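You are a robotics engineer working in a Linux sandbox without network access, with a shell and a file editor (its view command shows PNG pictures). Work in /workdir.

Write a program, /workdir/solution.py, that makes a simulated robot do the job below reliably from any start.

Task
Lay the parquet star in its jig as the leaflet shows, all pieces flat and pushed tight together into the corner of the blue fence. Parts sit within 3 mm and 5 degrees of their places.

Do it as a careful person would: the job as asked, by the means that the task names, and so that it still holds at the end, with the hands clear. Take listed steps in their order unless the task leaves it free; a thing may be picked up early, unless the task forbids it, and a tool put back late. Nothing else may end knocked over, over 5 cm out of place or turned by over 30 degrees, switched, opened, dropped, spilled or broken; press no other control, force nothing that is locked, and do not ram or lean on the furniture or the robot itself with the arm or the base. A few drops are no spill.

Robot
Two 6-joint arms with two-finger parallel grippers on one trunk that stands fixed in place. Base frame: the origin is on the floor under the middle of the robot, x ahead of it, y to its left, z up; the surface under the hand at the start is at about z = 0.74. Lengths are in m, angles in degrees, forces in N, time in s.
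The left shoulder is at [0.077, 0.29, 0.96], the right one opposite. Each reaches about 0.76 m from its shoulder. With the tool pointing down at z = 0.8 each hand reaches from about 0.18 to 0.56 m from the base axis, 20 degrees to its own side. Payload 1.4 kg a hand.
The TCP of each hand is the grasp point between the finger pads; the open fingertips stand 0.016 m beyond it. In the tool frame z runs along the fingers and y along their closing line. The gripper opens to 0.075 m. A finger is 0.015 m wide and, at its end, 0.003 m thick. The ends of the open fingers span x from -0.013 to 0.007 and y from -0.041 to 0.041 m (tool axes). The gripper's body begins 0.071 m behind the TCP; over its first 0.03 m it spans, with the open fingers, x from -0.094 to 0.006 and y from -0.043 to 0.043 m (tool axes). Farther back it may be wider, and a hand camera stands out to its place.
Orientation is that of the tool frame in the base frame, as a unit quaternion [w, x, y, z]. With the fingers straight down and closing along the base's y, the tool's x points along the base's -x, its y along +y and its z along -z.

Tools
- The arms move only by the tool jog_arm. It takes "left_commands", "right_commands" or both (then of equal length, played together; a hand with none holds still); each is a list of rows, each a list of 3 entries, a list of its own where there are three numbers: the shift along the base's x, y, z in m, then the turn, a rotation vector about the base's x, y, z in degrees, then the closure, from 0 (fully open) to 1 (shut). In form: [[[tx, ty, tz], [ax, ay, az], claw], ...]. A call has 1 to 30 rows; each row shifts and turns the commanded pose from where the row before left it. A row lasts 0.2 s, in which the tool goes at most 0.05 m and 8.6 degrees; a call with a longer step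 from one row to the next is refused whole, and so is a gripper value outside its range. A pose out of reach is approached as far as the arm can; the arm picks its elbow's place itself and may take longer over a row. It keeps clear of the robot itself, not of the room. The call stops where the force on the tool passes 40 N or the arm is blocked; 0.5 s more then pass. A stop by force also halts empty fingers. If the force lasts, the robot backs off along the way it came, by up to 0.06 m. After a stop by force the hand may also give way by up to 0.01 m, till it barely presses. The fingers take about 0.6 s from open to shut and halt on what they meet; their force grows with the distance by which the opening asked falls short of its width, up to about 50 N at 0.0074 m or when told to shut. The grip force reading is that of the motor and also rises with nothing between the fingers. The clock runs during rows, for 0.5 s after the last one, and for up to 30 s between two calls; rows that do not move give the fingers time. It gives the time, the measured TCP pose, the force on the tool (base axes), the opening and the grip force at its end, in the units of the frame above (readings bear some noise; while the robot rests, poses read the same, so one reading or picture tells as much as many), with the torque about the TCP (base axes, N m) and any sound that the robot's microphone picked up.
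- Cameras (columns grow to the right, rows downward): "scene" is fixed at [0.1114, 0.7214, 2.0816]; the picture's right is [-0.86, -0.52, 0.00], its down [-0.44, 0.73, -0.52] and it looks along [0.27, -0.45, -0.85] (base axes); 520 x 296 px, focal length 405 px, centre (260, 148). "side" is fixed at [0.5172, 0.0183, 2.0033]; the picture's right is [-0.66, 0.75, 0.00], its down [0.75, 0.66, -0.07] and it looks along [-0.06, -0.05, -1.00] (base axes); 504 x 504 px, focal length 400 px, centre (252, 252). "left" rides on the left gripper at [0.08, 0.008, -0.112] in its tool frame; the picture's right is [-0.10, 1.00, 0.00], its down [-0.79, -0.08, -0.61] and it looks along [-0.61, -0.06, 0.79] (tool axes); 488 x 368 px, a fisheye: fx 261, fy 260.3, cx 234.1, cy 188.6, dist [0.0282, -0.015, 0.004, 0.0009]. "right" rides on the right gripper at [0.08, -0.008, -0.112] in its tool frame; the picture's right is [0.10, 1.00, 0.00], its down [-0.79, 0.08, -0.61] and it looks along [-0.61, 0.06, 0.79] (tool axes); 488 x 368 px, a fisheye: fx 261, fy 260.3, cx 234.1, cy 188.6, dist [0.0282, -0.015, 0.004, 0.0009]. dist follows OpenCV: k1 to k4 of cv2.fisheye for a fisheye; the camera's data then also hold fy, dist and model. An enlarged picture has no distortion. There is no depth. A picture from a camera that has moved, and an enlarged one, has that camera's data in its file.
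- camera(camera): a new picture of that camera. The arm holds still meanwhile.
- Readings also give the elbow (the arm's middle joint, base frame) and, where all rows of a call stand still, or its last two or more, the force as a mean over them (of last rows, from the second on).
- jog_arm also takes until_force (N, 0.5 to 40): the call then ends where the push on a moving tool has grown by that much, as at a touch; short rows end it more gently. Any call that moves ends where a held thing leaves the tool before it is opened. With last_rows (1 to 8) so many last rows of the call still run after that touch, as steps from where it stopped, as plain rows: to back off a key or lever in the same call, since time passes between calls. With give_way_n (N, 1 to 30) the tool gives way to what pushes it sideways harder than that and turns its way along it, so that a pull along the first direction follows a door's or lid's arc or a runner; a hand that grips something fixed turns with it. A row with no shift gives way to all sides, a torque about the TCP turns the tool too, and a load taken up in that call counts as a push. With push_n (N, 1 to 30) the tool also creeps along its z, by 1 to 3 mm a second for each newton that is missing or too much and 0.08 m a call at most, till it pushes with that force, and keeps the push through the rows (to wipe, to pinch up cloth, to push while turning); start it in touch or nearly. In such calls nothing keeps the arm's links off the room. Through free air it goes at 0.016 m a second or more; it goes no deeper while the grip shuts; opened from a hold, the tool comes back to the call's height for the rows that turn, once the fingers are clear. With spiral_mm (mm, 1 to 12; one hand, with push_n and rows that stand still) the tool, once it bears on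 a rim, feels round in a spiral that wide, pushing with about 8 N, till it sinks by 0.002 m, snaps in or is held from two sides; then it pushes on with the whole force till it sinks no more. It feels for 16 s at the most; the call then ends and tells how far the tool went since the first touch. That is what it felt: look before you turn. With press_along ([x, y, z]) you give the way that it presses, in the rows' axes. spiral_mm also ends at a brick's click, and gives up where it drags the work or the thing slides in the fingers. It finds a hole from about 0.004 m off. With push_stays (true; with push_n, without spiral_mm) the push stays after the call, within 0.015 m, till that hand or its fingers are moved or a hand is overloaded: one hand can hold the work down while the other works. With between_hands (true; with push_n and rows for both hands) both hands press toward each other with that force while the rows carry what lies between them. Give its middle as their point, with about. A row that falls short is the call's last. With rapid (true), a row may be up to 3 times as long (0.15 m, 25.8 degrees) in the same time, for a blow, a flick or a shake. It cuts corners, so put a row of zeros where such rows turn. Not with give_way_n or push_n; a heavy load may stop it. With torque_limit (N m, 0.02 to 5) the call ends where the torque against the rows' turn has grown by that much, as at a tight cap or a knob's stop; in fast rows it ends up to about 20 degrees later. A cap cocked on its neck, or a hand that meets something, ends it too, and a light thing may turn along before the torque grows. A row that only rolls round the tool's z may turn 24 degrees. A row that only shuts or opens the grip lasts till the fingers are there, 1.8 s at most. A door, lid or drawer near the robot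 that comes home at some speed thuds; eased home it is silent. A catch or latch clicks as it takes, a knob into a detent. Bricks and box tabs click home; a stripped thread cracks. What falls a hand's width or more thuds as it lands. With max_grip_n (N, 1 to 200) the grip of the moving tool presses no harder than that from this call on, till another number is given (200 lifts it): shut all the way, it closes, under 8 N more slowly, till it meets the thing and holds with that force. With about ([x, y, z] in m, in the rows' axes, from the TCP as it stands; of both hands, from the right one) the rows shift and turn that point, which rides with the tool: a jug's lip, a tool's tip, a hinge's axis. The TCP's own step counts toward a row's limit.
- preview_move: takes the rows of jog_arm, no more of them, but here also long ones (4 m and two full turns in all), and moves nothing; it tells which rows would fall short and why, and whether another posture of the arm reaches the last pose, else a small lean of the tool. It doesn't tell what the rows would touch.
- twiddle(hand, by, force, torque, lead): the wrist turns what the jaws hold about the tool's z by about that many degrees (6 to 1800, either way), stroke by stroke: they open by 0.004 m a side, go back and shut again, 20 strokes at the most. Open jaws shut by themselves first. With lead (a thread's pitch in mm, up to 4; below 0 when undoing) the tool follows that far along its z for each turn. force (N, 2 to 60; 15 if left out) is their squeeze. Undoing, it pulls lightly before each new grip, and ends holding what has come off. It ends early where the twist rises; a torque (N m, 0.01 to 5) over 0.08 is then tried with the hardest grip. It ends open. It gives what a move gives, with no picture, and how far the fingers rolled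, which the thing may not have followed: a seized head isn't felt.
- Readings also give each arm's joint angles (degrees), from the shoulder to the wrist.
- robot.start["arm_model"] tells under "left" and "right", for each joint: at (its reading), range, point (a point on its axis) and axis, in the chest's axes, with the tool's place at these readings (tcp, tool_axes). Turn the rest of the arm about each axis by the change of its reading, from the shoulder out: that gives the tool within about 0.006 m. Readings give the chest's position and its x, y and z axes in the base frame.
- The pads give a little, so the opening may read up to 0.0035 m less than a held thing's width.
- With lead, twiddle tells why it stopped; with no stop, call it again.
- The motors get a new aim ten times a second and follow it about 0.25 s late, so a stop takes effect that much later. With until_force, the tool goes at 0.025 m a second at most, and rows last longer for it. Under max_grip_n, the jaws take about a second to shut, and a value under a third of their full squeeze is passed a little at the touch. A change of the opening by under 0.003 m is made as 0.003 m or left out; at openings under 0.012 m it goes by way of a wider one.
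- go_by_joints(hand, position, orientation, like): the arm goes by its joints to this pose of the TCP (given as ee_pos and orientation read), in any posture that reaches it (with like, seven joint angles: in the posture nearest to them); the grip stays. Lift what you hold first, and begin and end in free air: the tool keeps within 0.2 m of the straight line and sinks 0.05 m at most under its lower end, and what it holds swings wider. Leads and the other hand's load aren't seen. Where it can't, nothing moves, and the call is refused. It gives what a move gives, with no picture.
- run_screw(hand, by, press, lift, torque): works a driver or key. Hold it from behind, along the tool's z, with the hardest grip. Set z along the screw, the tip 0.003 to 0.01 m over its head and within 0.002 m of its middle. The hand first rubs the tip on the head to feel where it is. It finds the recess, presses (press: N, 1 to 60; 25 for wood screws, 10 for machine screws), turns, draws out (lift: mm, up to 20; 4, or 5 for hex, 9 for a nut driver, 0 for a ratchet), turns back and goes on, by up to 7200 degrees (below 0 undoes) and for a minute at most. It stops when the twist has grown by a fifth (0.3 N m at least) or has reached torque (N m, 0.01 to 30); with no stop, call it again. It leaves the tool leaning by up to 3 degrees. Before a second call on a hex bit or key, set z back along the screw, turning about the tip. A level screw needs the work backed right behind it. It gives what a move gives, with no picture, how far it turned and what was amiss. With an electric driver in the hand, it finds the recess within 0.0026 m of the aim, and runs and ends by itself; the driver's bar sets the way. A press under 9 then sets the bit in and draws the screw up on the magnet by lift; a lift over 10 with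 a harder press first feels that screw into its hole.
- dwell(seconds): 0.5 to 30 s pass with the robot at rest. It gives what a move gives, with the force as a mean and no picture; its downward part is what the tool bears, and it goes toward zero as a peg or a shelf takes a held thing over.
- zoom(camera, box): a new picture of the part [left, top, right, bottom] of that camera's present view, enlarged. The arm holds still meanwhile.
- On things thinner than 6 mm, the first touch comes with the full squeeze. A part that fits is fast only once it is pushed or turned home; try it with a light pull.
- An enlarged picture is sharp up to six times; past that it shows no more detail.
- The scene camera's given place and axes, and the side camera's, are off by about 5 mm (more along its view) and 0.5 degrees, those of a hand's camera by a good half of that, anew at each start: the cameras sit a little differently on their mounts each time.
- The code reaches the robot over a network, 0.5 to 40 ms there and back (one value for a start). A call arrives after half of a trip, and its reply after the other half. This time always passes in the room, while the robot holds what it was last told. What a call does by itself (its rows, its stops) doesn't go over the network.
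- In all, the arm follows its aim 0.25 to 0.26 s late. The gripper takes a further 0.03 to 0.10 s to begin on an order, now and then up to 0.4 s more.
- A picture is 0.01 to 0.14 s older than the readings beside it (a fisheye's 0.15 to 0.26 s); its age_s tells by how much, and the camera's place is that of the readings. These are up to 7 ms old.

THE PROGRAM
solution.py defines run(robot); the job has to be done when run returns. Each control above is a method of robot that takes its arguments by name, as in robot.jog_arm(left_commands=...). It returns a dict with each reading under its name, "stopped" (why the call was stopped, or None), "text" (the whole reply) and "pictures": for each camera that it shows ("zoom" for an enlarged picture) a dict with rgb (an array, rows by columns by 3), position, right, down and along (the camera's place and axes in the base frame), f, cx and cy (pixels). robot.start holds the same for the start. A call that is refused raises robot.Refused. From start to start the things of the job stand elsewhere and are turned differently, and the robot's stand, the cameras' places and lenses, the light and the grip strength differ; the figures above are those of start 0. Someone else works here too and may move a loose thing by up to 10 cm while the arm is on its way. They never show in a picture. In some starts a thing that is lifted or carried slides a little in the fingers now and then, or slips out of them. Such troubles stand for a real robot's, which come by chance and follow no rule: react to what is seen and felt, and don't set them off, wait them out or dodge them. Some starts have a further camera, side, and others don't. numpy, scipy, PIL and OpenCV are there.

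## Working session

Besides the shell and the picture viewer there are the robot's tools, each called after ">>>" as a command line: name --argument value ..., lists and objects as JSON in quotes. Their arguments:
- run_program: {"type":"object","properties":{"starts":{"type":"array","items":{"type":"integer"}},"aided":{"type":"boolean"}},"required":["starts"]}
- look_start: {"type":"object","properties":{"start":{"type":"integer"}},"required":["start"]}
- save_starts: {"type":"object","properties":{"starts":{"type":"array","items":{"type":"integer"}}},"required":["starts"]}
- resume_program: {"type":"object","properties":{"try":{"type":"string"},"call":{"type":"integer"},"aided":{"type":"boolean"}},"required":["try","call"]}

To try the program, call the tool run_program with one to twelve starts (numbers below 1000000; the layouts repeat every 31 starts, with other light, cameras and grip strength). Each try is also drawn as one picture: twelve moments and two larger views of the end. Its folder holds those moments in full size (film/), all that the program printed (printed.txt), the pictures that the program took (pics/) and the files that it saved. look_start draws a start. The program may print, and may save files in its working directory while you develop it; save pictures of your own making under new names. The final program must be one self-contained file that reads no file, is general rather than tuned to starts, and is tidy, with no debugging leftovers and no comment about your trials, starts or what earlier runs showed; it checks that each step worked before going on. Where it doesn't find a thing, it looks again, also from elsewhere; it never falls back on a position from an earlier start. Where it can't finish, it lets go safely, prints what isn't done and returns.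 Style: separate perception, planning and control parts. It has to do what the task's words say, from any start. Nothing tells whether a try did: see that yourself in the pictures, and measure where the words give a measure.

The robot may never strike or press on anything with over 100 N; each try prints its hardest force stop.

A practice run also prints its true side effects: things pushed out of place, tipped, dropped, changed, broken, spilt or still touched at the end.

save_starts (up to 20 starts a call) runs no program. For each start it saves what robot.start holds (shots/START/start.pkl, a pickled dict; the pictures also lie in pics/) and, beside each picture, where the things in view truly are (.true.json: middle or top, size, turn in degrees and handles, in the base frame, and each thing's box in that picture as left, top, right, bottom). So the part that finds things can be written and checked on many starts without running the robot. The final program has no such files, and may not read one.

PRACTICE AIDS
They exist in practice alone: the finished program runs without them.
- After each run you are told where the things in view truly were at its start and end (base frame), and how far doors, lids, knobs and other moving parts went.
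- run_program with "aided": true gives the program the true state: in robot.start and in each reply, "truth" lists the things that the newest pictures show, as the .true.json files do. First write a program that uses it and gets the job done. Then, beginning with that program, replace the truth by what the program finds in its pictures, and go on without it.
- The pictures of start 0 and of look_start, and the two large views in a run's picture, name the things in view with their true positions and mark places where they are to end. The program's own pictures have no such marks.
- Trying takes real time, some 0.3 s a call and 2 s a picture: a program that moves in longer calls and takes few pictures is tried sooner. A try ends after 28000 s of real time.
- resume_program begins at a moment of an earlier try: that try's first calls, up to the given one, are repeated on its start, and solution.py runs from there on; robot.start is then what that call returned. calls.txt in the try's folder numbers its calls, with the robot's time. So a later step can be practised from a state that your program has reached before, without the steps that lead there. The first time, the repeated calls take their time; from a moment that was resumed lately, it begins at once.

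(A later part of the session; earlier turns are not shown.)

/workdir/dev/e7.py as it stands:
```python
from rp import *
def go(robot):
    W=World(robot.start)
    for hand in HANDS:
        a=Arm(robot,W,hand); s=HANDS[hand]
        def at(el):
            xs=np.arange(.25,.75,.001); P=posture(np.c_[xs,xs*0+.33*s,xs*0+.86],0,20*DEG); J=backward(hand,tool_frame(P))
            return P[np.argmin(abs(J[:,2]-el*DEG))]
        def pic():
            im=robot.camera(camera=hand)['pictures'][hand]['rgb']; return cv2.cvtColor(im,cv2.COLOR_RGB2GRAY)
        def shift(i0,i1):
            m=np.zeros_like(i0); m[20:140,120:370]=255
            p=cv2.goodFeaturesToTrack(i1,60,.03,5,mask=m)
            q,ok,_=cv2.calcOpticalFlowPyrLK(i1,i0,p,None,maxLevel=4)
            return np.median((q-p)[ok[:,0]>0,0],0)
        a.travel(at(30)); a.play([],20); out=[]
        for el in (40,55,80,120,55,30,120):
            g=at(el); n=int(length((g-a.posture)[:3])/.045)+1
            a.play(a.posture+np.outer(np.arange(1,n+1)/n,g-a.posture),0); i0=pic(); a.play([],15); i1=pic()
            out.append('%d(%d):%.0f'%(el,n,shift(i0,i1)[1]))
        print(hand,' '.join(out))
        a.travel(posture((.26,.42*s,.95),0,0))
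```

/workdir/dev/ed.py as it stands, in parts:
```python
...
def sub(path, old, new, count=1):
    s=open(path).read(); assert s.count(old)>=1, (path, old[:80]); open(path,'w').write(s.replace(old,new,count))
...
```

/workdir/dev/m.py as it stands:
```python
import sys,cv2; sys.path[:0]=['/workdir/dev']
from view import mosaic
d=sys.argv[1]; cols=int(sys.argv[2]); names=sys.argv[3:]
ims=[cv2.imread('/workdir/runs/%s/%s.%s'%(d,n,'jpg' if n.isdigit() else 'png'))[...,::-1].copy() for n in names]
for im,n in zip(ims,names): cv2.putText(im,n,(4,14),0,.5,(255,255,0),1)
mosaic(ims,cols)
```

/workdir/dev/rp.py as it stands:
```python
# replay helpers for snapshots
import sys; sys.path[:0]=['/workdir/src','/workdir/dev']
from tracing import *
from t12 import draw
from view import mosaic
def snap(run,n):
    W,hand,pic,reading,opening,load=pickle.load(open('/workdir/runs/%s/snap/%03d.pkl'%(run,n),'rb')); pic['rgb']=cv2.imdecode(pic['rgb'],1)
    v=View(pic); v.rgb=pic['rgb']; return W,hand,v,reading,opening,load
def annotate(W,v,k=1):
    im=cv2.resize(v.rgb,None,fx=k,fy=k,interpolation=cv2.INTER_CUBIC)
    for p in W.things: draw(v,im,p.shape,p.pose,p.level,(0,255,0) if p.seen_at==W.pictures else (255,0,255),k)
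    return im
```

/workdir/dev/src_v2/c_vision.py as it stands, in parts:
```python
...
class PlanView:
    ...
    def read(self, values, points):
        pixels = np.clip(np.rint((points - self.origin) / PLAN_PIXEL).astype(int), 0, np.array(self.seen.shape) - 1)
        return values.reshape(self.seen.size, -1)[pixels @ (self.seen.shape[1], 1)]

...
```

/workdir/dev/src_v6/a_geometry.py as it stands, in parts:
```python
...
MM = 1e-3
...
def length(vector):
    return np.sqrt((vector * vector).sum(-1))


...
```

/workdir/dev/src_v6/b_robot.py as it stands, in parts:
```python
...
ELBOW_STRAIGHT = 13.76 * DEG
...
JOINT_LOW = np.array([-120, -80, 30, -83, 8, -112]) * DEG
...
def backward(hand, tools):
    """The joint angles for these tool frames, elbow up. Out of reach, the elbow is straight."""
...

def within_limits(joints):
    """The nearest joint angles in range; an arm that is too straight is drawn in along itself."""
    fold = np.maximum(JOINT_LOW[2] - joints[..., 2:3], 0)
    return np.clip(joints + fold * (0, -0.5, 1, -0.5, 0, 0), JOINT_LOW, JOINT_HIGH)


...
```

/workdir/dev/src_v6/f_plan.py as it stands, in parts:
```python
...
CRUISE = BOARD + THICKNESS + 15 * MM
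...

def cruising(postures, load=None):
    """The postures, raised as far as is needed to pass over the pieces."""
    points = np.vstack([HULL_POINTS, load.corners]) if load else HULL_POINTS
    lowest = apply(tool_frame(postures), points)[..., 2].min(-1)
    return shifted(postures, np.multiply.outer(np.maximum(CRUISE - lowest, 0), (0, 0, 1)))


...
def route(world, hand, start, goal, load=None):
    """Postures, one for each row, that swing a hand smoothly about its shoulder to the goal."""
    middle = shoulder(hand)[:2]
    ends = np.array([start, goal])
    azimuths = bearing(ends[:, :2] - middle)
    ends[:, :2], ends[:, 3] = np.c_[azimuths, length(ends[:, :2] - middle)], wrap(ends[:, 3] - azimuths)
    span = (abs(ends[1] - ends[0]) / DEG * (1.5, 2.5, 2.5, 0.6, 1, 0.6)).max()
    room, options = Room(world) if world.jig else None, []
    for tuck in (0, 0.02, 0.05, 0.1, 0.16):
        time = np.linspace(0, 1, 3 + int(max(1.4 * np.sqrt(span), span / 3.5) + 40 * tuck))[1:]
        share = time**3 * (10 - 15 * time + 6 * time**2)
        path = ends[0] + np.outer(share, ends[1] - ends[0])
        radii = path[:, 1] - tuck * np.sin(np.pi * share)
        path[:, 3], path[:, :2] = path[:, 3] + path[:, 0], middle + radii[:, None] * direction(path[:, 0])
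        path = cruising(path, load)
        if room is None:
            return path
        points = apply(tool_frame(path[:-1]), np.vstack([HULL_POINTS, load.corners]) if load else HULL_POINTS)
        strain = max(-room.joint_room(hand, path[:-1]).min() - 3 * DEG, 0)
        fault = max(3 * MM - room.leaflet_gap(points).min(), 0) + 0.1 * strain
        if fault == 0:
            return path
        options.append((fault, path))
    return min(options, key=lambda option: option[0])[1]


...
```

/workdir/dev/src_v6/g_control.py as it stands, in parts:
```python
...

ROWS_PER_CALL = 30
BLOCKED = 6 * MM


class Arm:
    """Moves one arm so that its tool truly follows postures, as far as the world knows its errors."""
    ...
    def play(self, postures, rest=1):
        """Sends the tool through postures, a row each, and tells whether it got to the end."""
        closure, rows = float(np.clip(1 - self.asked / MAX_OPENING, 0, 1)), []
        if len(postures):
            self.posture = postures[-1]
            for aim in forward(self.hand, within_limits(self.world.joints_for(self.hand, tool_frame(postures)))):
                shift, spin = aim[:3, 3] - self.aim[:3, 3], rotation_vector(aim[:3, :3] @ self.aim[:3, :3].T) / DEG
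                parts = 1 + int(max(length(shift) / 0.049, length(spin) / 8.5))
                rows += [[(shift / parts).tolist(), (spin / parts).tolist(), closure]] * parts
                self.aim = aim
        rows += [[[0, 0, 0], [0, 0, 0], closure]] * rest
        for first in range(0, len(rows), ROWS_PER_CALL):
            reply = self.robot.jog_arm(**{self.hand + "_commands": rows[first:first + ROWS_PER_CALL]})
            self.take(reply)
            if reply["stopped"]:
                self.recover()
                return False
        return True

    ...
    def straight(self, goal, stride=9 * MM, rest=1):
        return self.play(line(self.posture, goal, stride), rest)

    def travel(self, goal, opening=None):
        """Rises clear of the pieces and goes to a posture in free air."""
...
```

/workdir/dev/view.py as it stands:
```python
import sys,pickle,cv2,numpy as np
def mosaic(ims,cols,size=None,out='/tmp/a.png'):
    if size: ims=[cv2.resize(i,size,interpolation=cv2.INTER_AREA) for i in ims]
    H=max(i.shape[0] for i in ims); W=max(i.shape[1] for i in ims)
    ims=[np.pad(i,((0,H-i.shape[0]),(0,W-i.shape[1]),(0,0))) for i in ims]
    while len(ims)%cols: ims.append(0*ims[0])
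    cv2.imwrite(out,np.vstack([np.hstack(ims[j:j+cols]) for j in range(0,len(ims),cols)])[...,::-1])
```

```bash
cd /workdir/dev; cat > fix3.py <<'E'
from ed import *
sub(B,'''def within_limits(joints):''','''def straightness(hand, tool):
    """A measure that grows ever faster as the arm comes straight."""
    return -np.log(max(backward(hand, tool)[2], JOINT_LOW[2]) - ELBOW_STRAIGHT)


def within_limits(joints):''')
sub(G,'''ROWS_PER_CALL = 30
''','''ROWS_PER_CALL = 30
# The most that a row may shift, turn and straighten the arm. If a nearly straight arm bends fast,
# its fingertips stray far from their readings.
ROW_LIMITS = np.array([49 * MM, 8.5, 0.05])
''')
sub(G,'''                parts = 1 + int(max(length(shift) / 0.049, length(spin) / 8.5))
''','''                bending = abs(straightness(self.hand, aim) - straightness(self.hand, self.aim))
                parts = 1 + int(max((length(shift), length(spin), bending) / ROW_LIMITS))
''')
sub(F,'''def cruising(postures, load=None):
    """The postures, raised as far as is needed to pass over the pieces."""''','''def cruising(postures, load=None, margin=0.0):
    """The postures, raised as far as is needed to pass over the pieces."""''')
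sub(F,"np.maximum(CRUISE - lowest, 0)","np.maximum(CRUISE + margin - lowest, 0)")
sub(F,'''to the goal."""
    middle = shoulder''','''to the goal, the higher the faster."""
    middle = shoulder''')
sub(F,"        path = cruising(path, load)\n","        path = cruising(path, load, np.minimum(4 * MM * span * np.diff(share, append=1), 15 * MM))\n")
E
python fix3.py; cat ed.py | head -12; cd ../src; awk 'length>120' *.py
```

```text
A,B,C,D,E,F,G,H=['/workdir/src/'+n for n in 'a_geometry.py b_robot.py c_vision.py d_world.py e_slide.py f_plan.py g_control.py h_job.py'.split()]
def sub(path, old, new, count=1):
    s=open(path).read(); assert s.count(old)>=1, (path, old[:80]); open(path,'w').write(s.replace(old,new,count))
def between(path, start, end, new):
    s=open(path).read(); i=s.index(start); j=s.index(end,i) if end else len(s); open(path,'w').write(s[:i]+new+s[j:])
```

>>> run_program --starts '[166,161,162]' --aided true

```text
start 166: the program ran to its end; ended at 143 s after 66 calls; force stops 0; side effects: none; picture: runs/052_start166/film.png
truly, at the start (base frame, m): maple diamond middle [0.403, 0.166, 0.749], turned -154.0 degrees; walnut diamond middle [0.287, -0.291, 0.749], turned 100.0 degrees; maple diamond middle [0.289, 0.075, 0.749], turned -67.0 degrees; walnut diamond middle [0.29, -0.154, 0.749], turned -98.0 degrees; maple diamond middle [0.29, -0.414, 0.749], turned -95.0 degrees; walnut diamond middle [0.264, 0.353, 0.749], turned -129.0 degrees; maple diamond middle [0.393, -0.353, 0.749], turned -78.0 degrees; walnut diamond middle [0.43, 0.293, 0.749], turned -12.0 degrees; oak square middle [0.478, 0.421, 0.749], turned 139.0 degrees; cherry triangle middle [0.648, 0.343, 0.749], turned 163.0 degrees; ash border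 strip middle [0.564, 0.244, 0.749], turned -85.0 degrees; oak square middle [0.48, -0.254, 0.749], turned -98.0 degrees; cherry triangle middle [0.562, -0.526, 0.749], turned 171.0 degrees; ash border strip middle [0.564, -0.342, 0.749], turned -89.0 degrees; oak square middle [0.291, 0.193, 0.749], turned -162.0 degrees; cherry triangle middle [0.367, 0.451, 0.749], turned -59.0 degrees
truly, at the end (base frame, m): maple diamond middle [0.403, 0.166, 0.749], turned -154.0 degrees; walnut diamond middle [0.287, -0.291, 0.749], turned 100.0 degrees; maple diamond middle [0.289, 0.075, 0.749], turned -67.0 degrees; walnut diamond middle [0.29, -0.154, 0.749], turned -98.0 degrees; maple diamond middle [0.29, -0.414, 0.749], turned -95.0 degrees; walnut diamond middle [0.264, 0.353, 0.749], turned -129.0 degrees; maple diamond middle [0.393, -0.353, 0.749], turned -78.0 degrees; walnut diamond middle [0.43, 0.293, 0.749], turned -12.0 degrees; oak square middle [0.478, 0.421, 0.749], turned 139.0 degrees; cherry triangle middle [0.648, 0.343, 0.749], turned 163.0 degrees; ash border strip middle [0.564, 0.244, 0.749], turned -85.0 degrees; oak square middle [0.48, -0.254, 0.749], turned -98.0 degrees; cherry triangle middle [0.562, -0.526, 0.749], turned 171.0 degrees; ash border strip middle [0.564, -0.342, 0.749], turned -89.0 degrees; oak square middle [0.291, 0.193, 0.749], turned -162.0 degrees; cherry triangle middle [0.367, 0.451, 0.749], turned -59.0 degrees
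left 40(1):1 55(1):-0 80(2):-1 120(4):-0 55(5):1 30(1):-35 120(5):-0
right 40(1):0 55(1):0 80(2):-0 120(4):-3 55(5):0 30(1):4 120(5):-2

start 161: the program ran to its end; ended at 142 s after 66 calls; force stops 0; side effects: none; picture: runs/052_start161/film.png
truly, at the start (base frame, m): maple diamond middle [0.352, 0.208, 0.749], turned -121.0 degrees; walnut diamond middle [0.353, -0.318, 0.749], turned -93.0 degrees; maple diamond middle [0.521, 0.218, 0.749], turned 14.0 degrees; walnut diamond middle [0.339, -0.13, 0.749], turned -63.0 degrees; maple diamond middle [0.355, -0.458, 0.749], turned -89.0 degrees; walnut diamond middle [0.314, 0.458, 0.749], turned 95.0 degrees; maple diamond middle [0.43, -0.359, 0.749], turned -91.0 degrees; walnut diamond middle [0.422, 0.345, 0.749], turned -109.0 degrees; oak square middle [0.324, 0.105, 0.749], turned 175.0 degrees; cherry triangle middle [0.534, 0.382, 0.749], turned -25.0 degrees; ash border strip middle [0.612, 0.301, 0.749], turned -92.0 degrees; oak square middle [0.754, -0.29, 0.749], turned 157.0 degrees; cherry triangle middle [0.549, -0.386, 0.749], turned 90.0 degrees; ash border strip middle [0.625, -0.289, 0.749], turned -89.0 degrees; oak square middle [0.405, 0.491, 0.749], turned -49.0 degrees; cherry triangle middle [0.59, 0.528, 0.749], turned 86.0 degrees
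truly, at the end (base frame, m): maple diamond middle [0.352, 0.208, 0.749], turned -121.0 degrees; walnut diamond middle [0.353, -0.318, 0.749], turned -93.0 degrees; maple diamond middle [0.521, 0.218, 0.749], turned 14.0 degrees; walnut diamond middle [0.339, -0.13, 0.749], turned -63.0 degrees; maple diamond middle [0.355, -0.458, 0.749], turned -89.0 degrees; walnut diamond middle [0.314, 0.458, 0.749], turned 95.0 degrees; maple diamond middle [0.43, -0.359, 0.749], turned -91.0 degrees; walnut diamond middle [0.422, 0.345, 0.749], turned -109.0 degrees; oak square middle [0.324, 0.105, 0.749], turned 175.0 degrees; cherry triangle middle [0.534, 0.382, 0.749], turned -25.0 degrees; ash border strip middle [0.612, 0.301, 0.749], turned -92.0 degrees; oak square middle [0.754, -0.29, 0.749], turned 157.0 degrees; cherry triangle middle [0.549, -0.386, 0.749], turned 90.0 degrees; ash border strip middle [0.625, -0.289, 0.749], turned -89.0 degrees; oak square middle [0.405, 0.491, 0.749], turned -49.0 degrees; cherry triangle middle [0.59, 0.528, 0.749], turned 86.0 degrees
left 40(1):1 55(1):-0 80(2):-0 120(4):-2 55(5):1 30(1):0 120(5):-1
right 40(1):0 55(1):-0 80(2):0 120(4):-1 55(5):0 30(1):0 120(5):-1

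start 162: the program ran to its end; ended at 141 s after 66 calls; force stops 0; side effects: none; picture: runs/052_start162/film.png
truly, at the start (base frame, m): maple diamond middle [0.288, 0.146, 0.749], turned -110.0 degrees; walnut diamond middle [0.252, -0.189, 0.749], turned -85.0 degrees; maple diamond middle [0.296, 0.273, 0.749], turned -175.0 degrees; walnut diamond middle [0.369, -0.241, 0.749], turned -87.0 degrees; maple diamond middle [0.274, -0.369, 0.749], turned -155.0 degrees; walnut diamond middle [0.319, 0.387, 0.749], turned 95.0 degrees; maple diamond middle [0.471, -0.346, 0.749], turned -90.0 degrees; walnut diamond middle [0.384, 0.368, 0.749], turned -91.0 degrees; oak square middle [0.394, 0.201, 0.749], turned -90.0 degrees; cherry triangle middle [0.461, 0.286, 0.749], turned -72.0 degrees; ash border strip middle [0.551, 0.31, 0.749], turned -98.0 degrees; oak square middle [0.465, -0.25, 0.749], turned -93.0 degrees; cherry triangle middle [0.36, -0.491, 0.749], turned -169.0 degrees; ash border strip middle [0.546, -0.435, 0.749], turned -87.0 degrees; oak square middle [0.715, 0.265, 0.749], turned -109.0 degrees; cherry triangle middle [0.503, 0.508, 0.749], turned -22.0 degrees
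truly, at the end (base frame, m): maple diamond middle [0.288, 0.146, 0.749], turned -110.0 degrees; walnut diamond middle [0.252, -0.189, 0.749], turned -85.0 degrees; maple diamond middle [0.296, 0.273, 0.749], turned -175.0 degrees; walnut diamond middle [0.369, -0.241, 0.749], turned -87.0 degrees; maple diamond middle [0.274, -0.369, 0.749], turned -155.0 degrees; walnut diamond middle [0.319, 0.387, 0.749], turned 95.0 degrees; maple diamond middle [0.471, -0.346, 0.749], turned -90.0 degrees; walnut diamond middle [0.384, 0.368, 0.749], turned -91.0 degrees; oak square middle [0.394, 0.201, 0.749], turned -90.0 degrees; cherry triangle middle [0.461, 0.286, 0.749], turned -72.0 degrees; ash border strip middle [0.551, 0.31, 0.749], turned -98.0 degrees; oak square middle [0.465, -0.25, 0.749], turned -93.0 degrees; cherry triangle middle [0.36, -0.491, 0.749], turned -169.0 degrees; ash border strip middle [0.546, -0.435, 0.749], turned -87.0 degrees; oak square middle [0.715, 0.265, 0.749], turned -109.0 degrees; cherry triangle middle [0.503, 0.508, 0.749], turned -22.0 degrees
left 40(1):0 55(1):-1 80(2):-2 120(4):-3 55(5):0 30(1):-0 120(5):-2
right 40(1):0 55(1):-0 80(2):0 120(4):-1 55(5):0 30(1):-12 120(5):-2
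```

```bash
cd /workdir/dev; python - <<'E'
s=open('e7.py').read()
s=s.replace("for el in (40,55,80,120,55,30,120):","for el in (55,30,100,30,100,34,100,38):")
s=s.replace("a.play(a.posture+np.outer(np.arange(1,n+1)/n,g-a.posture),0);","a.travel(g);")
open('e7.py','w').write(s)
E
```

```text
(no output)
```

>>> run_program --starts '[166,162]' --aided true

```text
start 166: the program ran to its end; ended at 224 s after 86 calls; force stops 0; side effects: none; picture: runs/053_start166/film.png
truly, at the start (base frame, m): maple diamond middle [0.403, 0.166, 0.749], turned -154.0 degrees; walnut diamond middle [0.287, -0.291, 0.749], turned 100.0 degrees; maple diamond middle [0.289, 0.075, 0.749], turned -67.0 degrees; walnut diamond middle [0.29, -0.154, 0.749], turned -98.0 degrees; maple diamond middle [0.29, -0.414, 0.749], turned -95.0 degrees; walnut diamond middle [0.264, 0.353, 0.749], turned -129.0 degrees; maple diamond middle [0.393, -0.353, 0.749], turned -78.0 degrees; walnut diamond middle [0.43, 0.293, 0.749], turned -12.0 degrees; oak square middle [0.478, 0.421, 0.749], turned 139.0 degrees; cherry triangle middle [0.648, 0.343, 0.749], turned 163.0 degrees; ash border strip middle [0.564, 0.244, 0.749], turned -85.0 degrees; oak square middle [0.48, -0.254, 0.749], turned -98.0 degrees; cherry triangle middle [0.562, -0.526, 0.749], turned 171.0 degrees; ash border strip middle [0.564, -0.342, 0.749], turned -89.0 degrees; oak square middle [0.291, 0.193, 0.749], turned -162.0 degrees; cherry triangle middle [0.367, 0.451, 0.749], turned -59.0 degrees
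truly, at the end (base frame, m): maple diamond middle [0.403, 0.166, 0.749], turned -154.0 degrees; walnut diamond middle [0.287, -0.291, 0.749], turned 100.0 degrees; maple diamond middle [0.289, 0.075, 0.749], turned -67.0 degrees; walnut diamond middle [0.29, -0.154, 0.749], turned -98.0 degrees; maple diamond middle [0.29, -0.414, 0.749], turned -95.0 degrees; walnut diamond middle [0.264, 0.353, 0.749], turned -129.0 degrees; maple diamond middle [0.393, -0.353, 0.749], turned -78.0 degrees; walnut diamond middle [0.43, 0.293, 0.749], turned -12.0 degrees; oak square middle [0.478, 0.421, 0.749], turned 139.0 degrees; cherry triangle middle [0.648, 0.343, 0.749], turned 163.0 degrees; ash border strip middle [0.564, 0.244, 0.749], turned -85.0 degrees; oak square middle [0.48, -0.254, 0.749], turned -98.0 degrees; cherry triangle middle [0.562, -0.526, 0.749], turned 171.0 degrees; ash border strip middle [0.564, -0.342, 0.749], turned -89.0 degrees; oak square middle [0.291, 0.193, 0.749], turned -162.0 degrees; cherry triangle middle [0.367, 0.451, 0.749], turned -59.0 degrees
left 55(1):0 30(1):1 100(4):-0 30(4):0 100(4):1 34(4):-0 100(4):-1 38(4):-0
right 55(1):-0 30(1):0 100(4):-0 30(4):-0 100(4):0 34(4):2 100(4):-0 38(4):1

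start 162: the program ran to its end; ended at 222 s after 86 calls; force stops 0; side effects: none; picture: runs/053_start162/film.png
truly, at the start (base frame, m): maple diamond middle [0.288, 0.146, 0.749], turned -110.0 degrees; walnut diamond middle [0.252, -0.189, 0.749], turned -85.0 degrees; maple diamond middle [0.296, 0.273, 0.749], turned -175.0 degrees; walnut diamond middle [0.369, -0.241, 0.749], turned -87.0 degrees; maple diamond middle [0.274, -0.369, 0.749], turned -155.0 degrees; walnut diamond middle [0.319, 0.387, 0.749], turned 95.0 degrees; maple diamond middle [0.471, -0.346, 0.749], turned -90.0 degrees; walnut diamond middle [0.384, 0.368, 0.749], turned -91.0 degrees; oak square middle [0.394, 0.201, 0.749], turned -90.0 degrees; cherry triangle middle [0.461, 0.286, 0.749], turned -72.0 degrees; ash border strip middle [0.551, 0.31, 0.749], turned -98.0 degrees; oak square middle [0.465, -0.25, 0.749], turned -93.0 degrees; cherry triangle middle [0.36, -0.491, 0.749], turned -169.0 degrees; ash border strip middle [0.546, -0.435, 0.749], turned -87.0 degrees; oak square middle [0.715, 0.265, 0.749], turned -109.0 degrees; cherry triangle middle [0.503, 0.508, 0.749], turned -22.0 degrees
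truly, at the end (base frame, m): maple diamond middle [0.288, 0.146, 0.749], turned -110.0 degrees; walnut diamond middle [0.252, -0.189, 0.749], turned -85.0 degrees; maple diamond middle [0.296, 0.273, 0.749], turned -175.0 degrees; walnut diamond middle [0.369, -0.241, 0.749], turned -87.0 degrees; maple diamond middle [0.274, -0.369, 0.749], turned -155.0 degrees; walnut diamond middle [0.319, 0.387, 0.749], turned 95.0 degrees; maple diamond middle [0.471, -0.346, 0.749], turned -90.0 degrees; walnut diamond middle [0.384, 0.368, 0.749], turned -91.0 degrees; oak square middle [0.394, 0.201, 0.749], turned -90.0 degrees; cherry triangle middle [0.461, 0.286, 0.749], turned -72.0 degrees; ash border strip middle [0.551, 0.31, 0.749], turned -98.0 degrees; oak square middle [0.465, -0.25, 0.749], turned -93.0 degrees; cherry triangle middle [0.36, -0.491, 0.749], turned -169.0 degrees; ash border strip middle [0.546, -0.435, 0.749], turned -87.0 degrees; oak square middle [0.715, 0.265, 0.749], turned -109.0 degrees; cherry triangle middle [0.503, 0.508, 0.749], turned -22.0 degrees
left 55(1):0 30(1):0 100(4):-1 30(4):-0 100(4):-0 34(4):-0 100(4):-0 38(4):0
right 55(1):0 30(1):0 100(4):-0 30(4):-0 100(4):-0 34(4):-1 100(4):-0 38(4):0
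```

```bash
cd /workdir/dev; sed -n 634,648p ../runs/042_start166/log.txt | cut -c1-200; python m.py 042_start166 3 125 126 127 134 140 end
```

```text
1659       pic 310 r tip [ 1.57 -0.82  0.16] seen 18 0.86 J0.76 
1659 SEEK s5 (413,0,-92)
1661       pic 311 r tip [-0.52  1.38  0.12] seen 17 0.88 J0.87 
1662       stray s5 1 (524,-34,z52 n0.89) 0.72 
1664       pic 312 r tip [ 1.51 -0.69 -0.86] seen 10 0.81  
1665       stray s5 2 (377,-100,z35 n0.95) 0.38 
1668       pic 313 r tip [-1.15 -0.68  0.68] seen 18 0.82 J0.61 
1669       stray s5 3 (374,-96,z42 n1.00) 0.46 
1672       pic 314 r tip [ 0.01  2.2  -0.11] seen 18 0.84 J0.74 
1674       stray s5 4 (380,-99,z38 n0.97) 0.41 
1677       pic 315 r tip [-0.42 -0.53 -0.72] seen 17 0.88 J0.82 
1678       stray s5 5 (529,-32,z40 n1.00) 0.35 
1678    sought False (413,0,-92)
1678 UNFINISHED a oak square is nowhere to be seen {'carry': 23, 'push': 25, 'seek': 8, 'rescue': 1, 'fetch': 1, 'search': 5} cpu 296
1678 A(-0.1,-0.1,0.1) S1(-8.1,-18.3,21.4) T1(-0.5,-26.6,0.6) T2(-19.6,-65.4,29.2) D1(-1.0,-26.7,1.1) D2(-11.0,-32.5,6.0) D4(-32.5,-154.1,-78.3) D3(-0.7,-26.2,1.6) S2(0.5,-25.1,1.6) D6(-2.5,-86.0,29.3)
```

```bash
cd /workdir; sed -n 175,706p src/d_world.py
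```

```text
    def restart(self, index, mean, covariance):
        self.state[index] = mean
        self.covariance[index], self.covariance[:, index] = 0, 0
        self.covariance[np.ix_(index, index)] = covariance

    def arm_moved(self, hand, joints):
        """Lets the passing errors of the last picture fade with the way that the arm has gone."""
        index = self.arms[hand][PASSING]
        kept = 0.9 * np.exp(-np.linalg.norm(joints - self.last_joints[hand]) / 0.6)
        self.state[index] *= kept
        self.covariance[index] *= kept
        self.covariance[:, index] *= kept
        self.covariance[index, index] += (1 - kept**2) * ARM_SPREAD[PASSING] ** 2
        self.restart(self.arms[hand][JITTER], 0, np.diag(ARM_SPREAD[JITTER] ** 2))
        self.last_joints[hand] = joints

    # ---- the things

    @property
    def things(self):
        return [thing for thing in [self.jig, *self.pieces] if thing and thing.present]

    @property
    def work_area(self):
        """A polygon that lies on the table for certain, as it spans what has been seen lying there."""
        return cv2.convexHull(np.float32(self.spots))[:, 0].astype(float)

    def note_area(self):
        self.spots += [corner for piece in self.pieces if piece.present for corner in piece.outline]
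        self.spots += list(placed(BOARD_OUTLINE, self.jig.pose))

    def level_at(self, point):
        return BOARD if self.jig and outside(point, placed(BOARD_OUTLINE, self.jig.pose)) < 0 else TABLE

    def prisms(self, but=None):
        """The outlines and heights of all that lies about; a lost piece counts till it has been sought."""
        return ([(placed(BOARD_OUTLINE, self.jig.pose), BOARD)]
                + [(placed(fence, self.jig.pose), BOARD + FENCE_HEIGHT) for fence in FENCES]
                + [(piece.outline, piece.level + THICKNESS) for piece in self.pieces
                   if piece is not but and (piece.present or (self.is_missing(piece) and not piece.searches))])

    def ground(self, points, but):
        return np.max([np.where(outside(points, outline) < 0, top, TABLE) for outline, top in self.prisms(but)], 0)

    def count(self, shape):
        return sum(piece.shape is shape and (piece.present or piece.in_hand) for piece in self.pieces)

    def is_missing(self, piece):
        """Whether a piece that was known for sure has gone, with no other found in its stead."""
        gone = not (piece.present or piece.in_hand)
        return gone and piece.sightings > 1 and self.count(piece.shape) < PIECES_PER_SHAPE

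    def can_lie(self, shape, pose):
        """Whether the jig leaves room for a piece to lie flat at a pose."""
        parts = [BOARD_OUTLINE] if self.level_at(pose[:2]) == TABLE else FENCES
        return least_gap(placed(shape.outline, pose), [placed(part, self.jig.pose) for part in parts]) > -8 * MM

    def rests_level(self, piece):
        return self.level_at(piece.pose[:2]) == piece.level and self.can_lie(piece.shape, piece.pose)

    def add(self, shape):
        thing = Thing(self, shape)
        self.state, self.covariance = np.pad(self.state, (0, 3)), np.pad(self.covariance, (0, 3))
        if shape is JIG:
            self.jig = thing
        else:
            self.pieces.append(thing)
        return thing

    def put(self, thing, pose, spread=UNSURE):
        """Notes that a thing now lies about here."""
        self.restart(thing.index, pose, np.diag(spread**2))
        thing.level = TABLE if thing is self.jig else self.level_at(pose[:2])
        thing.present, thing.in_hand = True, False

    def loosen(self, thing, spread):
        self.covariance[thing.index, thing.index] += spread**2

    def find_held(self, view, shape, grasp):
        """Where in the tool's frame a view shows the piece that was gripped at `grasp`, and how well.

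        A top that is seen edge-on, or a strip that has swung, would borrow the support of other edges,
        so these count less.
        """
        def model(state):
            return (inverse(view.mount) @ nudge(state) @ grasp)[..., None, :, :]

        def merit(states):
            frames = model(states)[:, 0]
            eye_heights = inverse(frames)[:, 2, 3] - shape.height
            swings = abs(states[:, 4]) * (shape is STRIP)
            return edges.rate(view, frames) * np.clip(0.4 + eye_heights / (30 * MM), 0, 1) - swings / (35 * DEG)

        edges = Edges.visible(view, [shape], model(np.zeros(6)))
        if len(edges.points) < 10:
            return grasp, 0.0
        spread = np.array([5 * MM, 0.7 * MM, 5 * MM, 1 * DEG, 6 * DEG, 1 * DEG])
        tries = np.array([(x, 0, z, 0, swing, 0) for x, z in itertools.product(np.arange(-2, 2.1, 0.4), repeat=2)
                          for swing in (-1, 0, 1)])
        start = spread * tries[np.argmax(merit(spread * tries) - 0.03 * length(tries))]
        state, _ = fit_edges(view, edges, model, np.zeros(6), np.diag(spread**2), (5, 4, 3), start)
        return nudge(state) @ grasp, merit(state[None])[0]

    def solids(self, view, but=None):
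        return [thing.shape.planes @ inverse(thing.frame) @ view.camera for thing in self.things if thing is not but]

    def appraise(self, view, thing):
        return appraise(view, thing.shape, inverse(view.camera) @ thing.frame, self.solids(view, but=thing))

    # ---- taking in a picture

    def observe(self, hand, view, reading, opening, load=None):
        """Updates the arm's errors, its load and the things in view from one picture of its camera."""
        joints = backward(hand, reading)
        self.arm_moved(hand, joints)
        self.pictures += 1
        parameters = self.state[self.arms[hand]]
        view.camera = self.camera(hand, joints, parameters)
        view.mount = self.mounts[hand] @ nudge(parameters[MOUNT])
        view.blockers = gripper_planes(opening) @ view.mount
        if load:
            grasp, load.score = self.find_held(view, load.piece.shape, load.grasp)
            load.grasp = grasp if load.score > FAIR_SCORE else load.grasp
            planes = (load.piece.shape.planes - (0, 0, 0, 3 * MM)) @ inverse(load.grasp) @ view.mount
            view.blockers = np.concatenate([view.blockers, planes])
        self.balance_colours(hand, view)
        if self.jig is None and not self.discover_jig(hand, view):
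            return
        self.judge(hand, view, self.register(hand, view, joints))
        self.drop_doubles()
        if not load:
            self.discover_pieces(hand, view)

    def register(self, hand, view, joints):
        """Fits the estimate to a view and gives the share in view and the score of each thing.

        Where the camera's place is vague or the fit poor, it is tried from several guesses.
        """
        mean, covariance, fleeting = self.state, self.covariance, self.arms[hand][np.r_[PASSING, JITTER]]
        things = self.nearby(view)
        vague = min((self.doubt(hand, thing)[:2].max() for thing in things), default=0) > 9 * MM
        fits = []
        for attempt in range(20 if vague else 5):
            self.covariance = covariance.copy()
            self.covariance[fleeting, fleeting] *= 25 if attempt and not vague else 1
            if attempt:
                self.state = self.rng.multivariate_normal(mean, self.covariance, method="eigh")
            if attempt > 9:
                self.state = max(fits, key=lambda fit: fit[0])[1] + 0.4 * (self.state - mean)
            view.camera = self.camera(hand, joints, self.state[self.arms[hand]])
            matches, self.state = self.match(hand, view, things), mean
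            self.align(hand, view, joints, matches, (9, 7, 5, 4, 3, 2) if vague else (5, 4, 3, 2))
            verdicts = {thing: self.appraise(view, thing) for thing in things}
            weights = [share * (3 if thing is self.jig else 1) + 1e-6 for thing, (share, _) in verdicts.items()]
            quality = np.average([score for _, score in verdicts.values()], weights=weights) if things else 1
            fits.append((quality + 0.03 * (attempt == 0), self.state, self.covariance, view.camera, verdicts))
            if quality > SURE_SCORE and not vague:
                break
        self.surprised = max(fits, key=lambda fit: fit[0]) is not fits[0]
        quality, self.state, self.covariance, view.camera, verdicts = max(fits, key=lambda fit: fit[0])
        if quality > FAIR_SCORE:
            return verdicts
        self.state, self.covariance, view.camera = mean, covariance, self.camera(hand, joints, mean[self.arms[hand]])
        return {thing: self.appraise(view, thing) for thing in things}

    def balance_colours(self, hand, view):
        """Shifts a view's colours so that the bare table is zero."""
        grid = np.stack(np.meshgrid(np.arange(0.27, 0.72, 0.008), np.arange(-0.6, 0.6, 0.008)), -1).reshape(-1, 2)
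        for thing in self.things:
            grid = grid[outside(grid, placed(BOARD_OUTLINE, thing.pose) if thing is self.jig else thing.outline) > 0.02]
        local = view.local(raised(grid, TABLE))
        local = local[view.shows(local) & (length(local) < 0.55)]
        if len(local) > 250 or hand not in self.white:
            colours = view.sample(view.pixels(local))
            greyest = colours[colours[:, 1:].sum(1) <= np.percentile(colours[:, 1:].sum(1), 60)]
            white = np.median(greyest, 0)
            self.white[hand] = 0.5 * (white + self.white.get(hand, white))
        view.colours = view.colours - self.white[hand]

    def search(self, view, shape, pose, level, reach, swing):
        """The best fit of a shape within reach and swing of a pose, if there is any."""
        margin = reach + shape.radius + 8 * MM
        plan = PlanView(view, pose[:2] - margin, pose[:2] + margin, level + shape.height)
        step = min(4 * DEG, 4 * MM / shape.radius)
        yaws = pose[2] + step * np.arange(-round(swing / step), round(swing / step) + 1)
        allowed = length(plan.grid - pose[:2]) < reach
        if reach > 40 * MM:
            allowed[::2] = allowed[:, ::2] = False
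        fits = plan.best_poses(shape, allowed, yaws, lambda poses: 0.2 * (length(poses[:, :2] - pose[:2]) / reach) ** 2)
        return next(fits, None)

    def discover_jig(self, hand, view):
        pose = self.search(view, JIG, JIG_AREA_MIDDLE, TABLE, JIG_AREA_REACH, 8 * DEG)
        if pose is None:
            return False
        refined = lying(refine_pose(view, JIG, pose, TABLE, []), TABLE)
        if appraise(view, JIG, inverse(view.camera) @ refined, [])[1] < 0.3:
            return False
        self.put_by(hand, self.add(JIG), pose, 2 * UNSURE)
        return True

    def apparent_shift(self, hand, thing):
        """How a thing seems to shift for a hand's camera with each of that arm's errors."""
        index = self.arms[hand]
        varied = self.state[index] + 1e-6 * np.eye(len(index) + 1, len(index))
        cameras = self.camera(hand, self.last_joints[hand], varied)
        seen = flat_pose(cameras[-1] @ inverse(cameras) @ thing.frame)
        return wrap(seen[:-1] - seen[-1]).T / 1e-6

    def doubt(self, hand, thing):
        """The spread of a thing's pose as a hand's camera will see it."""
        index, slope = np.r_[self.arms[hand], thing.index], np.c_[self.apparent_shift(hand, thing), np.eye(3)]
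        return np.sqrt(np.diag(slope @ self.covariance[np.ix_(index, index)] @ slope.T))

    def put_by(self, hand, thing, pose, spread):
        """Notes where a hand has seen or left a thing; the pose shares that arm's errors."""
        self.put(thing, pose, spread)
        slope = -self.apparent_shift(hand, thing)
        shared = slope @ self.covariance[self.arms[hand]]
        own = np.diag(spread**2) + shared[:, self.arms[hand]] @ slope.T
        self.covariance[thing.index], self.covariance[:, thing.index] = shared, shared.T
        self.covariance[np.ix_(thing.index, thing.index)] = own

    def nearby(self, view):
        """The things that are near enough to a view's camera, and in its picture, to be measured."""
        cores = {thing: view.local(apply(thing.frame, raised(thing.shape.core, thing.shape.height)))
                 for thing in self.things}
        return [thing for thing, core in cores.items() if length(core).min() < 0.48 and view.shows(core).mean() > 0.25]

    def match(self, hand, view, things):
        """For each of these things, the pose near the expected one at which it shows."""
        matches = {}
        for thing in things:
            spread = self.doubt(hand, thing)
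            pose = self.search(view, thing.shape, thing.pose, thing.level, min(4 * MM + 3 * spread[:2].max(), 0.08),
                               min(2 * DEG + 2.5 * spread[2], 30 * DEG))
            if pose is not None:
                matches[thing] = pose
        return matches

    def align(self, hand, view, joints, matches, reaches):
        """The Kalman update, from the edges of the matched things."""
        if not matches:
            return
        arm, things = self.arms[hand], list(matches)
        index = np.concatenate([arm] + [thing.index for thing in things])
        levels, shapes = [thing.level for thing in things], [thing.shape for thing in things]

        def model(state):
            poses = state[..., len(arm):].reshape(state.shape[:-1] + (-1, 3))
            return inverse(self.camera(hand, joints, state[..., :len(arm)]))[..., None, :, :] @ lying(poses, levels)

        mean, covariance = self.state[index], self.covariance[np.ix_(index, index)]
        guide = inverse(view.camera) @ lying(list(matches.values()), levels)
        edges = Edges.visible(view, shapes, guide)
        rough, _ = fit_edges(view, edges, model, mean, covariance, (60, 30, 12), guide=guide)
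        edges = Edges.visible(view, shapes, model(rough))
        state, narrowed = fit_edges(view, edges, model, mean, covariance, reaches, rough)
        gain = np.linalg.solve(covariance, self.covariance[index]).T
        self.state = self.state + gain @ (state - mean)
        self.covariance = self.covariance - gain @ (covariance - narrowed) @ gain.T
        self.covariance = (self.covariance + self.covariance.T) / 2
        view.camera = self.camera(hand, joints, self.state[arm])

    def judge(self, hand, view, verdicts):
        """Notes which things the view bears out, follows those that have shifted, drops those gone."""
        for thing, (share, score) in verdicts.items():
            ends_unsure = thing.shape is STRIP and thing.level == TABLE
            if thing is not self.jig and share > 0.5 and (ends_unsure or score < max(SURE_SCORE, thing.score - 0.15)):
                score = self.follow(hand, view, thing, score)
            if thing is not self.jig and not self.rests_level(thing):
                thing.present = False
            elif share > 0.3 and score > FAIR_SCORE:
                thing.sighted(score)
            elif share > 0.6 and thing is not self.jig:
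                sight = view.camera[:3, 3] - thing.frame[:3, 3]
                plain_view = length(sight) < 0.36 and sight[2] > 0.72 * length(sight)
< truncated lines 278-283 >
...     """Where two pieces seem to lie in one place, there is only the one that was known first or shows better."""
        for older, newer in itertools.combinations(self.pieces, 2):
            close = older.present and newer.present and length(older.pose[:2] - newer.pose[:2]) < 0.1
            if close and gap(older.outline, newer.outline) < -18 * MM:
                if older.shape is newer.shape and older.seen_at >= newer.seen_at:
                    newer.present = False
                elif older.seen_at == newer.seen_at == self.pictures:
                    min(older, newer, key=lambda piece: piece.score).present = False

    def follow(self, hand, view, piece, score):
        """Moves a piece to a pose close by that fits the view clearly better; gives its score."""
        pose = self.search(view, piece.shape, piece.pose, piece.level, 16 * MM, 20 * DEG)
        if pose is not None:
            solids = self.solids(view, but=piece)
            fit = fit_piece if piece.level == TABLE or piece.sightings < 5 else refine_pose
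            pose = fit(view, piece.shape, pose, piece.level, solids)
            share, better = appraise(view, piece.shape, inverse(view.camera) @ lying(pose, piece.level), solids)
            if share > 0.4 and better > max(score + 0.08, FAINT_SCORE):
                self.put_by(hand, piece, pose, UNSURE / 4)
                return better
        return score

    def discover_faint(self, hand, view):
        """Searches a view again for what is lacking, on less evidence; but not for strips, as shade would pass."""
        lacking = [shape for shape in PIECE_SHAPES if shape is not STRIP and self.count(shape) < PIECES_PER_SHAPE]
        if self.jig and lacking:
            self.discover_pieces(hand, view, lacking, FAINT_SCORE)

    def discover_pieces(self, hand, view, shapes=PIECE_SHAPES, least_score=SURE_SCORE):
        """Searches the part of the view that no known thing explains for pieces."""
        eye, board = view.camera[:2, 3], placed(BOARD_OUTLINE, self.jig.pose)
        low, high = np.maximum(eye - 0.36, TABLE_AREA[0]), np.minimum(eye + 0.36, TABLE_AREA[1])
        for level in (TABLE, BOARD):
            if level == BOARD:
                low, high = np.maximum(low, board.min(0) - 0.04), np.minimum(high, board.max(0) + 0.04)
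            if (high - low).min() < 0.06:
                continue
            plan = PlanView(view, low, high, level + THICKNESS)
            free = (outside(plan.grid, board) < 0) == (level == BOARD)
            sight = view.camera[:3, 3] - raised(plan.grid, level + THICKNESS)
            free &= length(sight) < np.minimum(0.45, sight[..., 2] / np.sin(LEAST_ELEVATION))
            for piece in self.pieces:
                if piece.present:
                    free &= outside(plan.grid, piece.outline) > 2 * MM
            for shape in shapes:
                self.discover(hand, view, plan, free, shape, level, least_score)

    def taken(self, level):
        """The outlines within which no further piece can lie at this level."""
        fixed = [BOARD_OUTLINE] if level == TABLE else FENCES
        loose = [piece.outline for piece in self.pieces if piece.present]
        return [placed(part, self.jig.pose) for part in fixed] + loose

    def discover(self, hand, view, plan, free, shape, level, least_score):
        places = plan.likely_places(shape, free)
        if not places.any():
            return
        yaws, taken = np.arange(0, shape.period, min(6 * DEG, 6 * MM / shape.radius)), self.taken(level)
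        candidates = []
        for pose in itertools.islice(plan.best_poses(
                shape, places, yaws, lambda poses: least_gap(placed(shape.outline, poses), taken) < -12 * MM), 8):
            pose = fit_piece(view, shape, pose, level, self.solids(view))
            share, score = appraise(view, shape, inverse(view.camera) @ lying(pose, level), self.solids(view))
            if share > 0.7 and score > least_score and (level == BOARD or self.on_table(view, shape, pose)):
                candidates.append((score, pose))
        for score, pose in sorted(candidates, key=lambda candidate: -candidate[0]):
            if least_gap(placed(shape.outline, pose), self.taken(level)) > -7 * MM and self.may_turn_up(shape, pose):
                piece = self.identify(shape, pose)
                self.put_by(hand, piece, pose, UNSURE / 3)
                piece.sighted(score)

    def may_turn_up(self, shape, pose):
        """Whether a piece of this shape is missing, or may have been moved to pose from close by."""
        kin = [piece for piece in self.pieces if piece.shape is shape and piece.present and piece.sightings > 1]
        return len(kin) < PIECES_PER_SHAPE or any(
            piece.level == TABLE and piece.seen_at < self.pictures and length(piece.pose[:2] - pose[:2]) < 0.13
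            for piece in kin)

    def on_table(self, view, shape, pose):
        """Whether a pose is in the work area, or the ground that shows round it is mostly the table's."""
        if self.spots and outside(pose[:2], self.work_area) < 0:
            return True
        ring = view.local(raised(placed(along(closed(inset(shape.outline, -12 * MM)), 8 * MM)[0], pose), TABLE))
        ring = ring[view.shows(ring, self.solids(view) + [shape.planes @ inverse(lying(pose, TABLE)) @ view.camera])]
        if len(ring) < 8:
            return True
        colours = view.sample(view.pixels(ring))
        return np.mean((colours[:, 0] > -0.55) & (length(colours[:, 1:]) < 0.35)) > 0.62

    def identify(self, shape, pose):
        """The piece that has turned up at pose: the nearest that was lost or is unsure, or else a new one."""
        def astray(piece):
            spread = np.sqrt(self.covariance[piece.index[:2], piece.index[:2]].max())
            within_doubt = length(piece.pose[:2] - pose[:2]) < 4.5 * spread
            return not piece.present or (piece.seen_at < self.pictures and within_doubt)

        kin = [piece for piece in self.pieces if piece.shape is shape and not piece.in_hand and astray(piece)]
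        return min(kin, key=lambda piece: length(piece.pose[:2] - pose[:2])) if kin else self.add(shape)


# ======================================================================================
# Perception: pieces that stand, lean or lie on others
# ======================================================================================

STRAY_STEPS = np.array([7, 6, 5, 4, 3, 2.2, 1.6, 1.2]) * MM
FLAT_BONUS = 0.055
TABLE_STRICTNESS = np.float32([2, 0.6, 0.6])
MIDDLE = np.array([0, 0, THICKNESS / 2])


def stands(frames):
    """Whether pieces at these frames stand on an edge."""
    return abs(frames[..., 2, 2]) < 0.5


@dataclass
class Stray:
    """Where a piece seems to rest, how well it shows there, and whether that is flat on table or board."""
    frame: np.ndarray
    rate: float
    flat: bool

    @property
    def middle(self):
        return apply(self.frame, MIDDLE[None])[0]

    @property
    def standing(self):
        return stands(self.frame)


class StraySearch:
    """Looks for a piece, turned any way, in several views at once. Its frames are those of the piece's middle."""

    def __init__(self, world, views, piece, centre, reach):
        self.world, self.piece, self.centre, self.reach = world, piece, centre, reach
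        margin = reach + piece.shape.radius + 0.04
        self.plans = [PlanView(view, centre - margin, centre + margin, BOARD + THICKNESS / 2) for view in views]
        self.evidence, self.covers = zip(*map(self.unexplained, self.plans))
        self.grains = [self.own_grain(plan) for plan in self.plans]
        ground = world.ground(self.plans[0].grid, piece)
        self.ground, self.props = (morph(ground, np.ones((3, 3))).ravel() for morph in (cv2.erode, cv2.dilate))
        self.points = piece.shape.edge_points[::2] - MIDDLE
        self.tangents, self.weights = piece.shape.edge_tangents[::2], piece.shape.edge_weights[::2]
        self.faces = piece.shape.planes[0] @ frame(MIDDLE)
        self.on_face = abs(self.points @ self.faces[:, :3].T + self.faces[:, 3]) < 0.01 * MM
        self.skin = np.vstack([raised(piece.shape.core, z) for z in (-6 * MM, 6 * MM)])

    def unexplained(self, plan):
        """How much each pixel looks like the piece and unlike what is known to be there, and the
        height below which another piece hides everything there."""
        board = plan.silhouette(placed(BOARD_OUTLINE, self.world.jig.pose), BOARD, BOARD)
        expected, cover = likeness(plan.colours * TABLE_STRICTNESS, np.zeros(3), SHADE) * ~board, np.zeros(board.shape)
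        for other in self.world.pieces:
            if other.present and other is not self.piece:
                top = other.level + THICKNESS
                covered = plan.silhouette(other.outline, other.level, top)
                like_other = likeness(plan.colours[covered], other.shape.colour, SHADE)
                expected[covered] = np.maximum(expected[covered], like_other)
                cover[plan.silhouette(other.outline, top, top)] = top - 3 * MM
                board &= ~covered
        expected[board] = likeness(plan.colours[board], BOARD_COLOUR, SHADE)
        evidence = likeness(plan.colours, self.piece.shape.colour, SHADE) * (1 - 0.7 * expected) * plan.seen
        return np.float32(evidence), cover.ravel()

    def own_grain(self, plan):
        """A plan's edges. For a strip, those of fence and leaflet count less, as the shade by them looks like one."""
        jig = self.world.jig
        known = plan.silhouette(self.world.leaflet.outline(jig), TABLE, BOARD)
        for fence in FENCES:
            known |= plan.silhouette(placed(inset(fence, -3 * MM), jig.pose), TABLE, BOARD + FENCE_HEIGHT)
        return plan.grain * np.float32(1 - 0.6 * (self.piece.shape is STRIP) * known.reshape(-1, 1))

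    def settle(self, frames):
        """Lets frames down onto whatever lies under them."""
        points = apply(frames, self.points)
        frames[:, 2, 3] += (self.ground[self.plans[0].index(points[..., :2])] - points[..., 2]).max(1)
        return frames

    def lay_flat(self, frames):
        poses = flat_pose(frames)
        on_board = outside(poses[:, :2], placed(BOARD_OUTLINE, self.world.jig.pose)) < 0
        return lying(poses, np.where(on_board, BOARD, TABLE) + THICKNESS / 2)

    def support(self, frames):
        """How well the views bear out the piece's edges, and its colour, at each frame."""
        points, skin = apply(frames, self.points), apply(frames, self.skin)
        ahead = apply(frames, self.points + MM * self.tangents)
        edges, colour, shown = np.zeros((3, len(frames)))
        for plan, evidence, grain, cover in zip(self.plans, self.evidence, self.grains, self.covers):
            here = plan.shadow(points)
            run, at, inner = plan.shadow(ahead) - here, plan.index(here), plan.index(plan.shadow(skin))
            facing = np.float32(inverse(frames) @ np.r_[plan.eye, 1] @ self.faces.T > 0) @ self.on_face.T
            weights = np.interp(facing, (0, 1, 2), (0, 1, 0.4)) * self.weights * (0.1 + (points[..., 2] > cover[at]))
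            edges -= np.average((grain[at] * direction(2 * bearing(run))).sum(-1), 1, weights)
            colour += np.average(evidence.ravel()[inner], 1, 0.1 + (skin[..., 2] > cover[inner]))
            shown += plan.seen.ravel()[inner].mean(1)
        return np.array([edges, colour]) / (0.6 * shown + 0.4 * len(self.plans))

    def implausibility(self, frames):
        """A cost for frames that are buried, balance on an edge, gainsay the fingers, or were seen to in vain."""
        index = self.plans[0].index
        skin, props = apply(frames, self.skin), self.props[index(apply(frames, self.points)[..., :2])]
        buried = (self.ground[index(skin[..., :2])] > skin[..., 2]).mean(1)
        lean = np.arccos(np.minimum(-frames[:, 2, :3] @ self.faces[:, :3].T, 1).max(1))
        cost = 3 * buried + 0.07 * np.minimum(lean / (10 * DEG), 1) * (np.ptp(props, axis=1) == 0)
        if self.piece.on_edge is not None:
            cost += 0.3 * (stands(frames) != self.piece.on_edge)
        for outline in self.piece.seen_to:
            cost += 0.08 * (outside(frames[:, :2, 3], outline) < 10 * MM)
        return cost + np.maximum(length(frames[:, :2, 3] - self.centre) - self.reach, 0) / 0.05

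    def rate(self, frames):
        edges, colour = self.support(frames)
        return edges + colour + np.minimum(colour - 0.55, 0) - self.implausibility(frames)

    def guesses(self, count):
        """Random frames, most of them where the views agree on the piece's colour."""
        rng, grid = self.world.rng, self.plans[0].grid.reshape(-1, 2)
        above = raised(grid, self.ground + 15 * MM)
        places = [plan.index(plan.shadow(above)) for plan in self.plans]
        colour = sum(cv2.GaussianBlur(evidence, (0, 0), 3).ravel()[at] for evidence, at in zip(self.evidence, places))
        odds = (colour / (0.5 + sum(plan.seen.ravel()[at] for plan, at in zip(self.plans, places)))) ** 6 + 1e-12
        odds *= length(grid - self.centre) < self.reach
        odds[outside(grid, self.world.leaflet.outline(self.world.jig)) < 0] *= 1e-6
        yaw, spin = rng.uniform(0, 2 * np.pi, (2, count))
        spin = rng.normal(0, 3 * DEG, count) + np.pi * (spin > np.pi) if self.piece.shape is STRIP else spin
        lean = np.clip(rng.uniform(-15, 110, count), 0, 90) * DEG
        middles = above[rng.choice(len(odds), count, p=odds / odds.sum())]
        return frame(middles, turn(2, yaw) @ turn(0, lean) @ turn(2, spin))

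    def climb(self, frames, rest):
        """The best frame near these, and its rate; rest(frames) puts them on the ground."""
        rng, frames = self.world.rng, rest(frames)
        rates, levers = self.rate(frames), np.r_[1, 1, 1, np.hypot(*abs(self.points).max(0)[[[1, 2, 0], [2, 0, 1]]])]
        for count, step in zip(2 ** np.arange(len(STRAY_STEPS), 0, -1), STRAY_STEPS):
            jiggles = step * rng.normal(0, 1, (count, 2048 // count, 6)) * rng.random((count, 2048 // count, 1))
            jiggles[:, 0] = 0
            tries = rest((frames[np.argsort(-rates)[:count], None] @ nudge(jiggles / levers)).reshape(-1, 4, 4))
            rates = self.rate(tries).reshape(count, -1)
            frames, rates = tries.reshape(count, -1, 4, 4)[np.arange(count), rates.argmax(1)], rates.max(1)
        return frames[rates.argmax()], rates.max()

    def best(self):
        """The likeliest way that the piece rests; it counts as flat unless another way shows clearly better."""
        free, free_rate = self.climb(self.guesses(5000), self.settle)
        flat, flat_rate = self.climb(np.concatenate([self.guesses(2000), [free, self.piece.frame]]), self.lay_flat)
        if flat_rate + FLAT_BONUS > free_rate and self.world.can_lie(self.piece.shape, flat_pose(flat)):
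            return Stray(flat @ frame(-MIDDLE), flat_rate, True)
        return Stray(free @ frame(-MIDDLE), free_rate, False)
```

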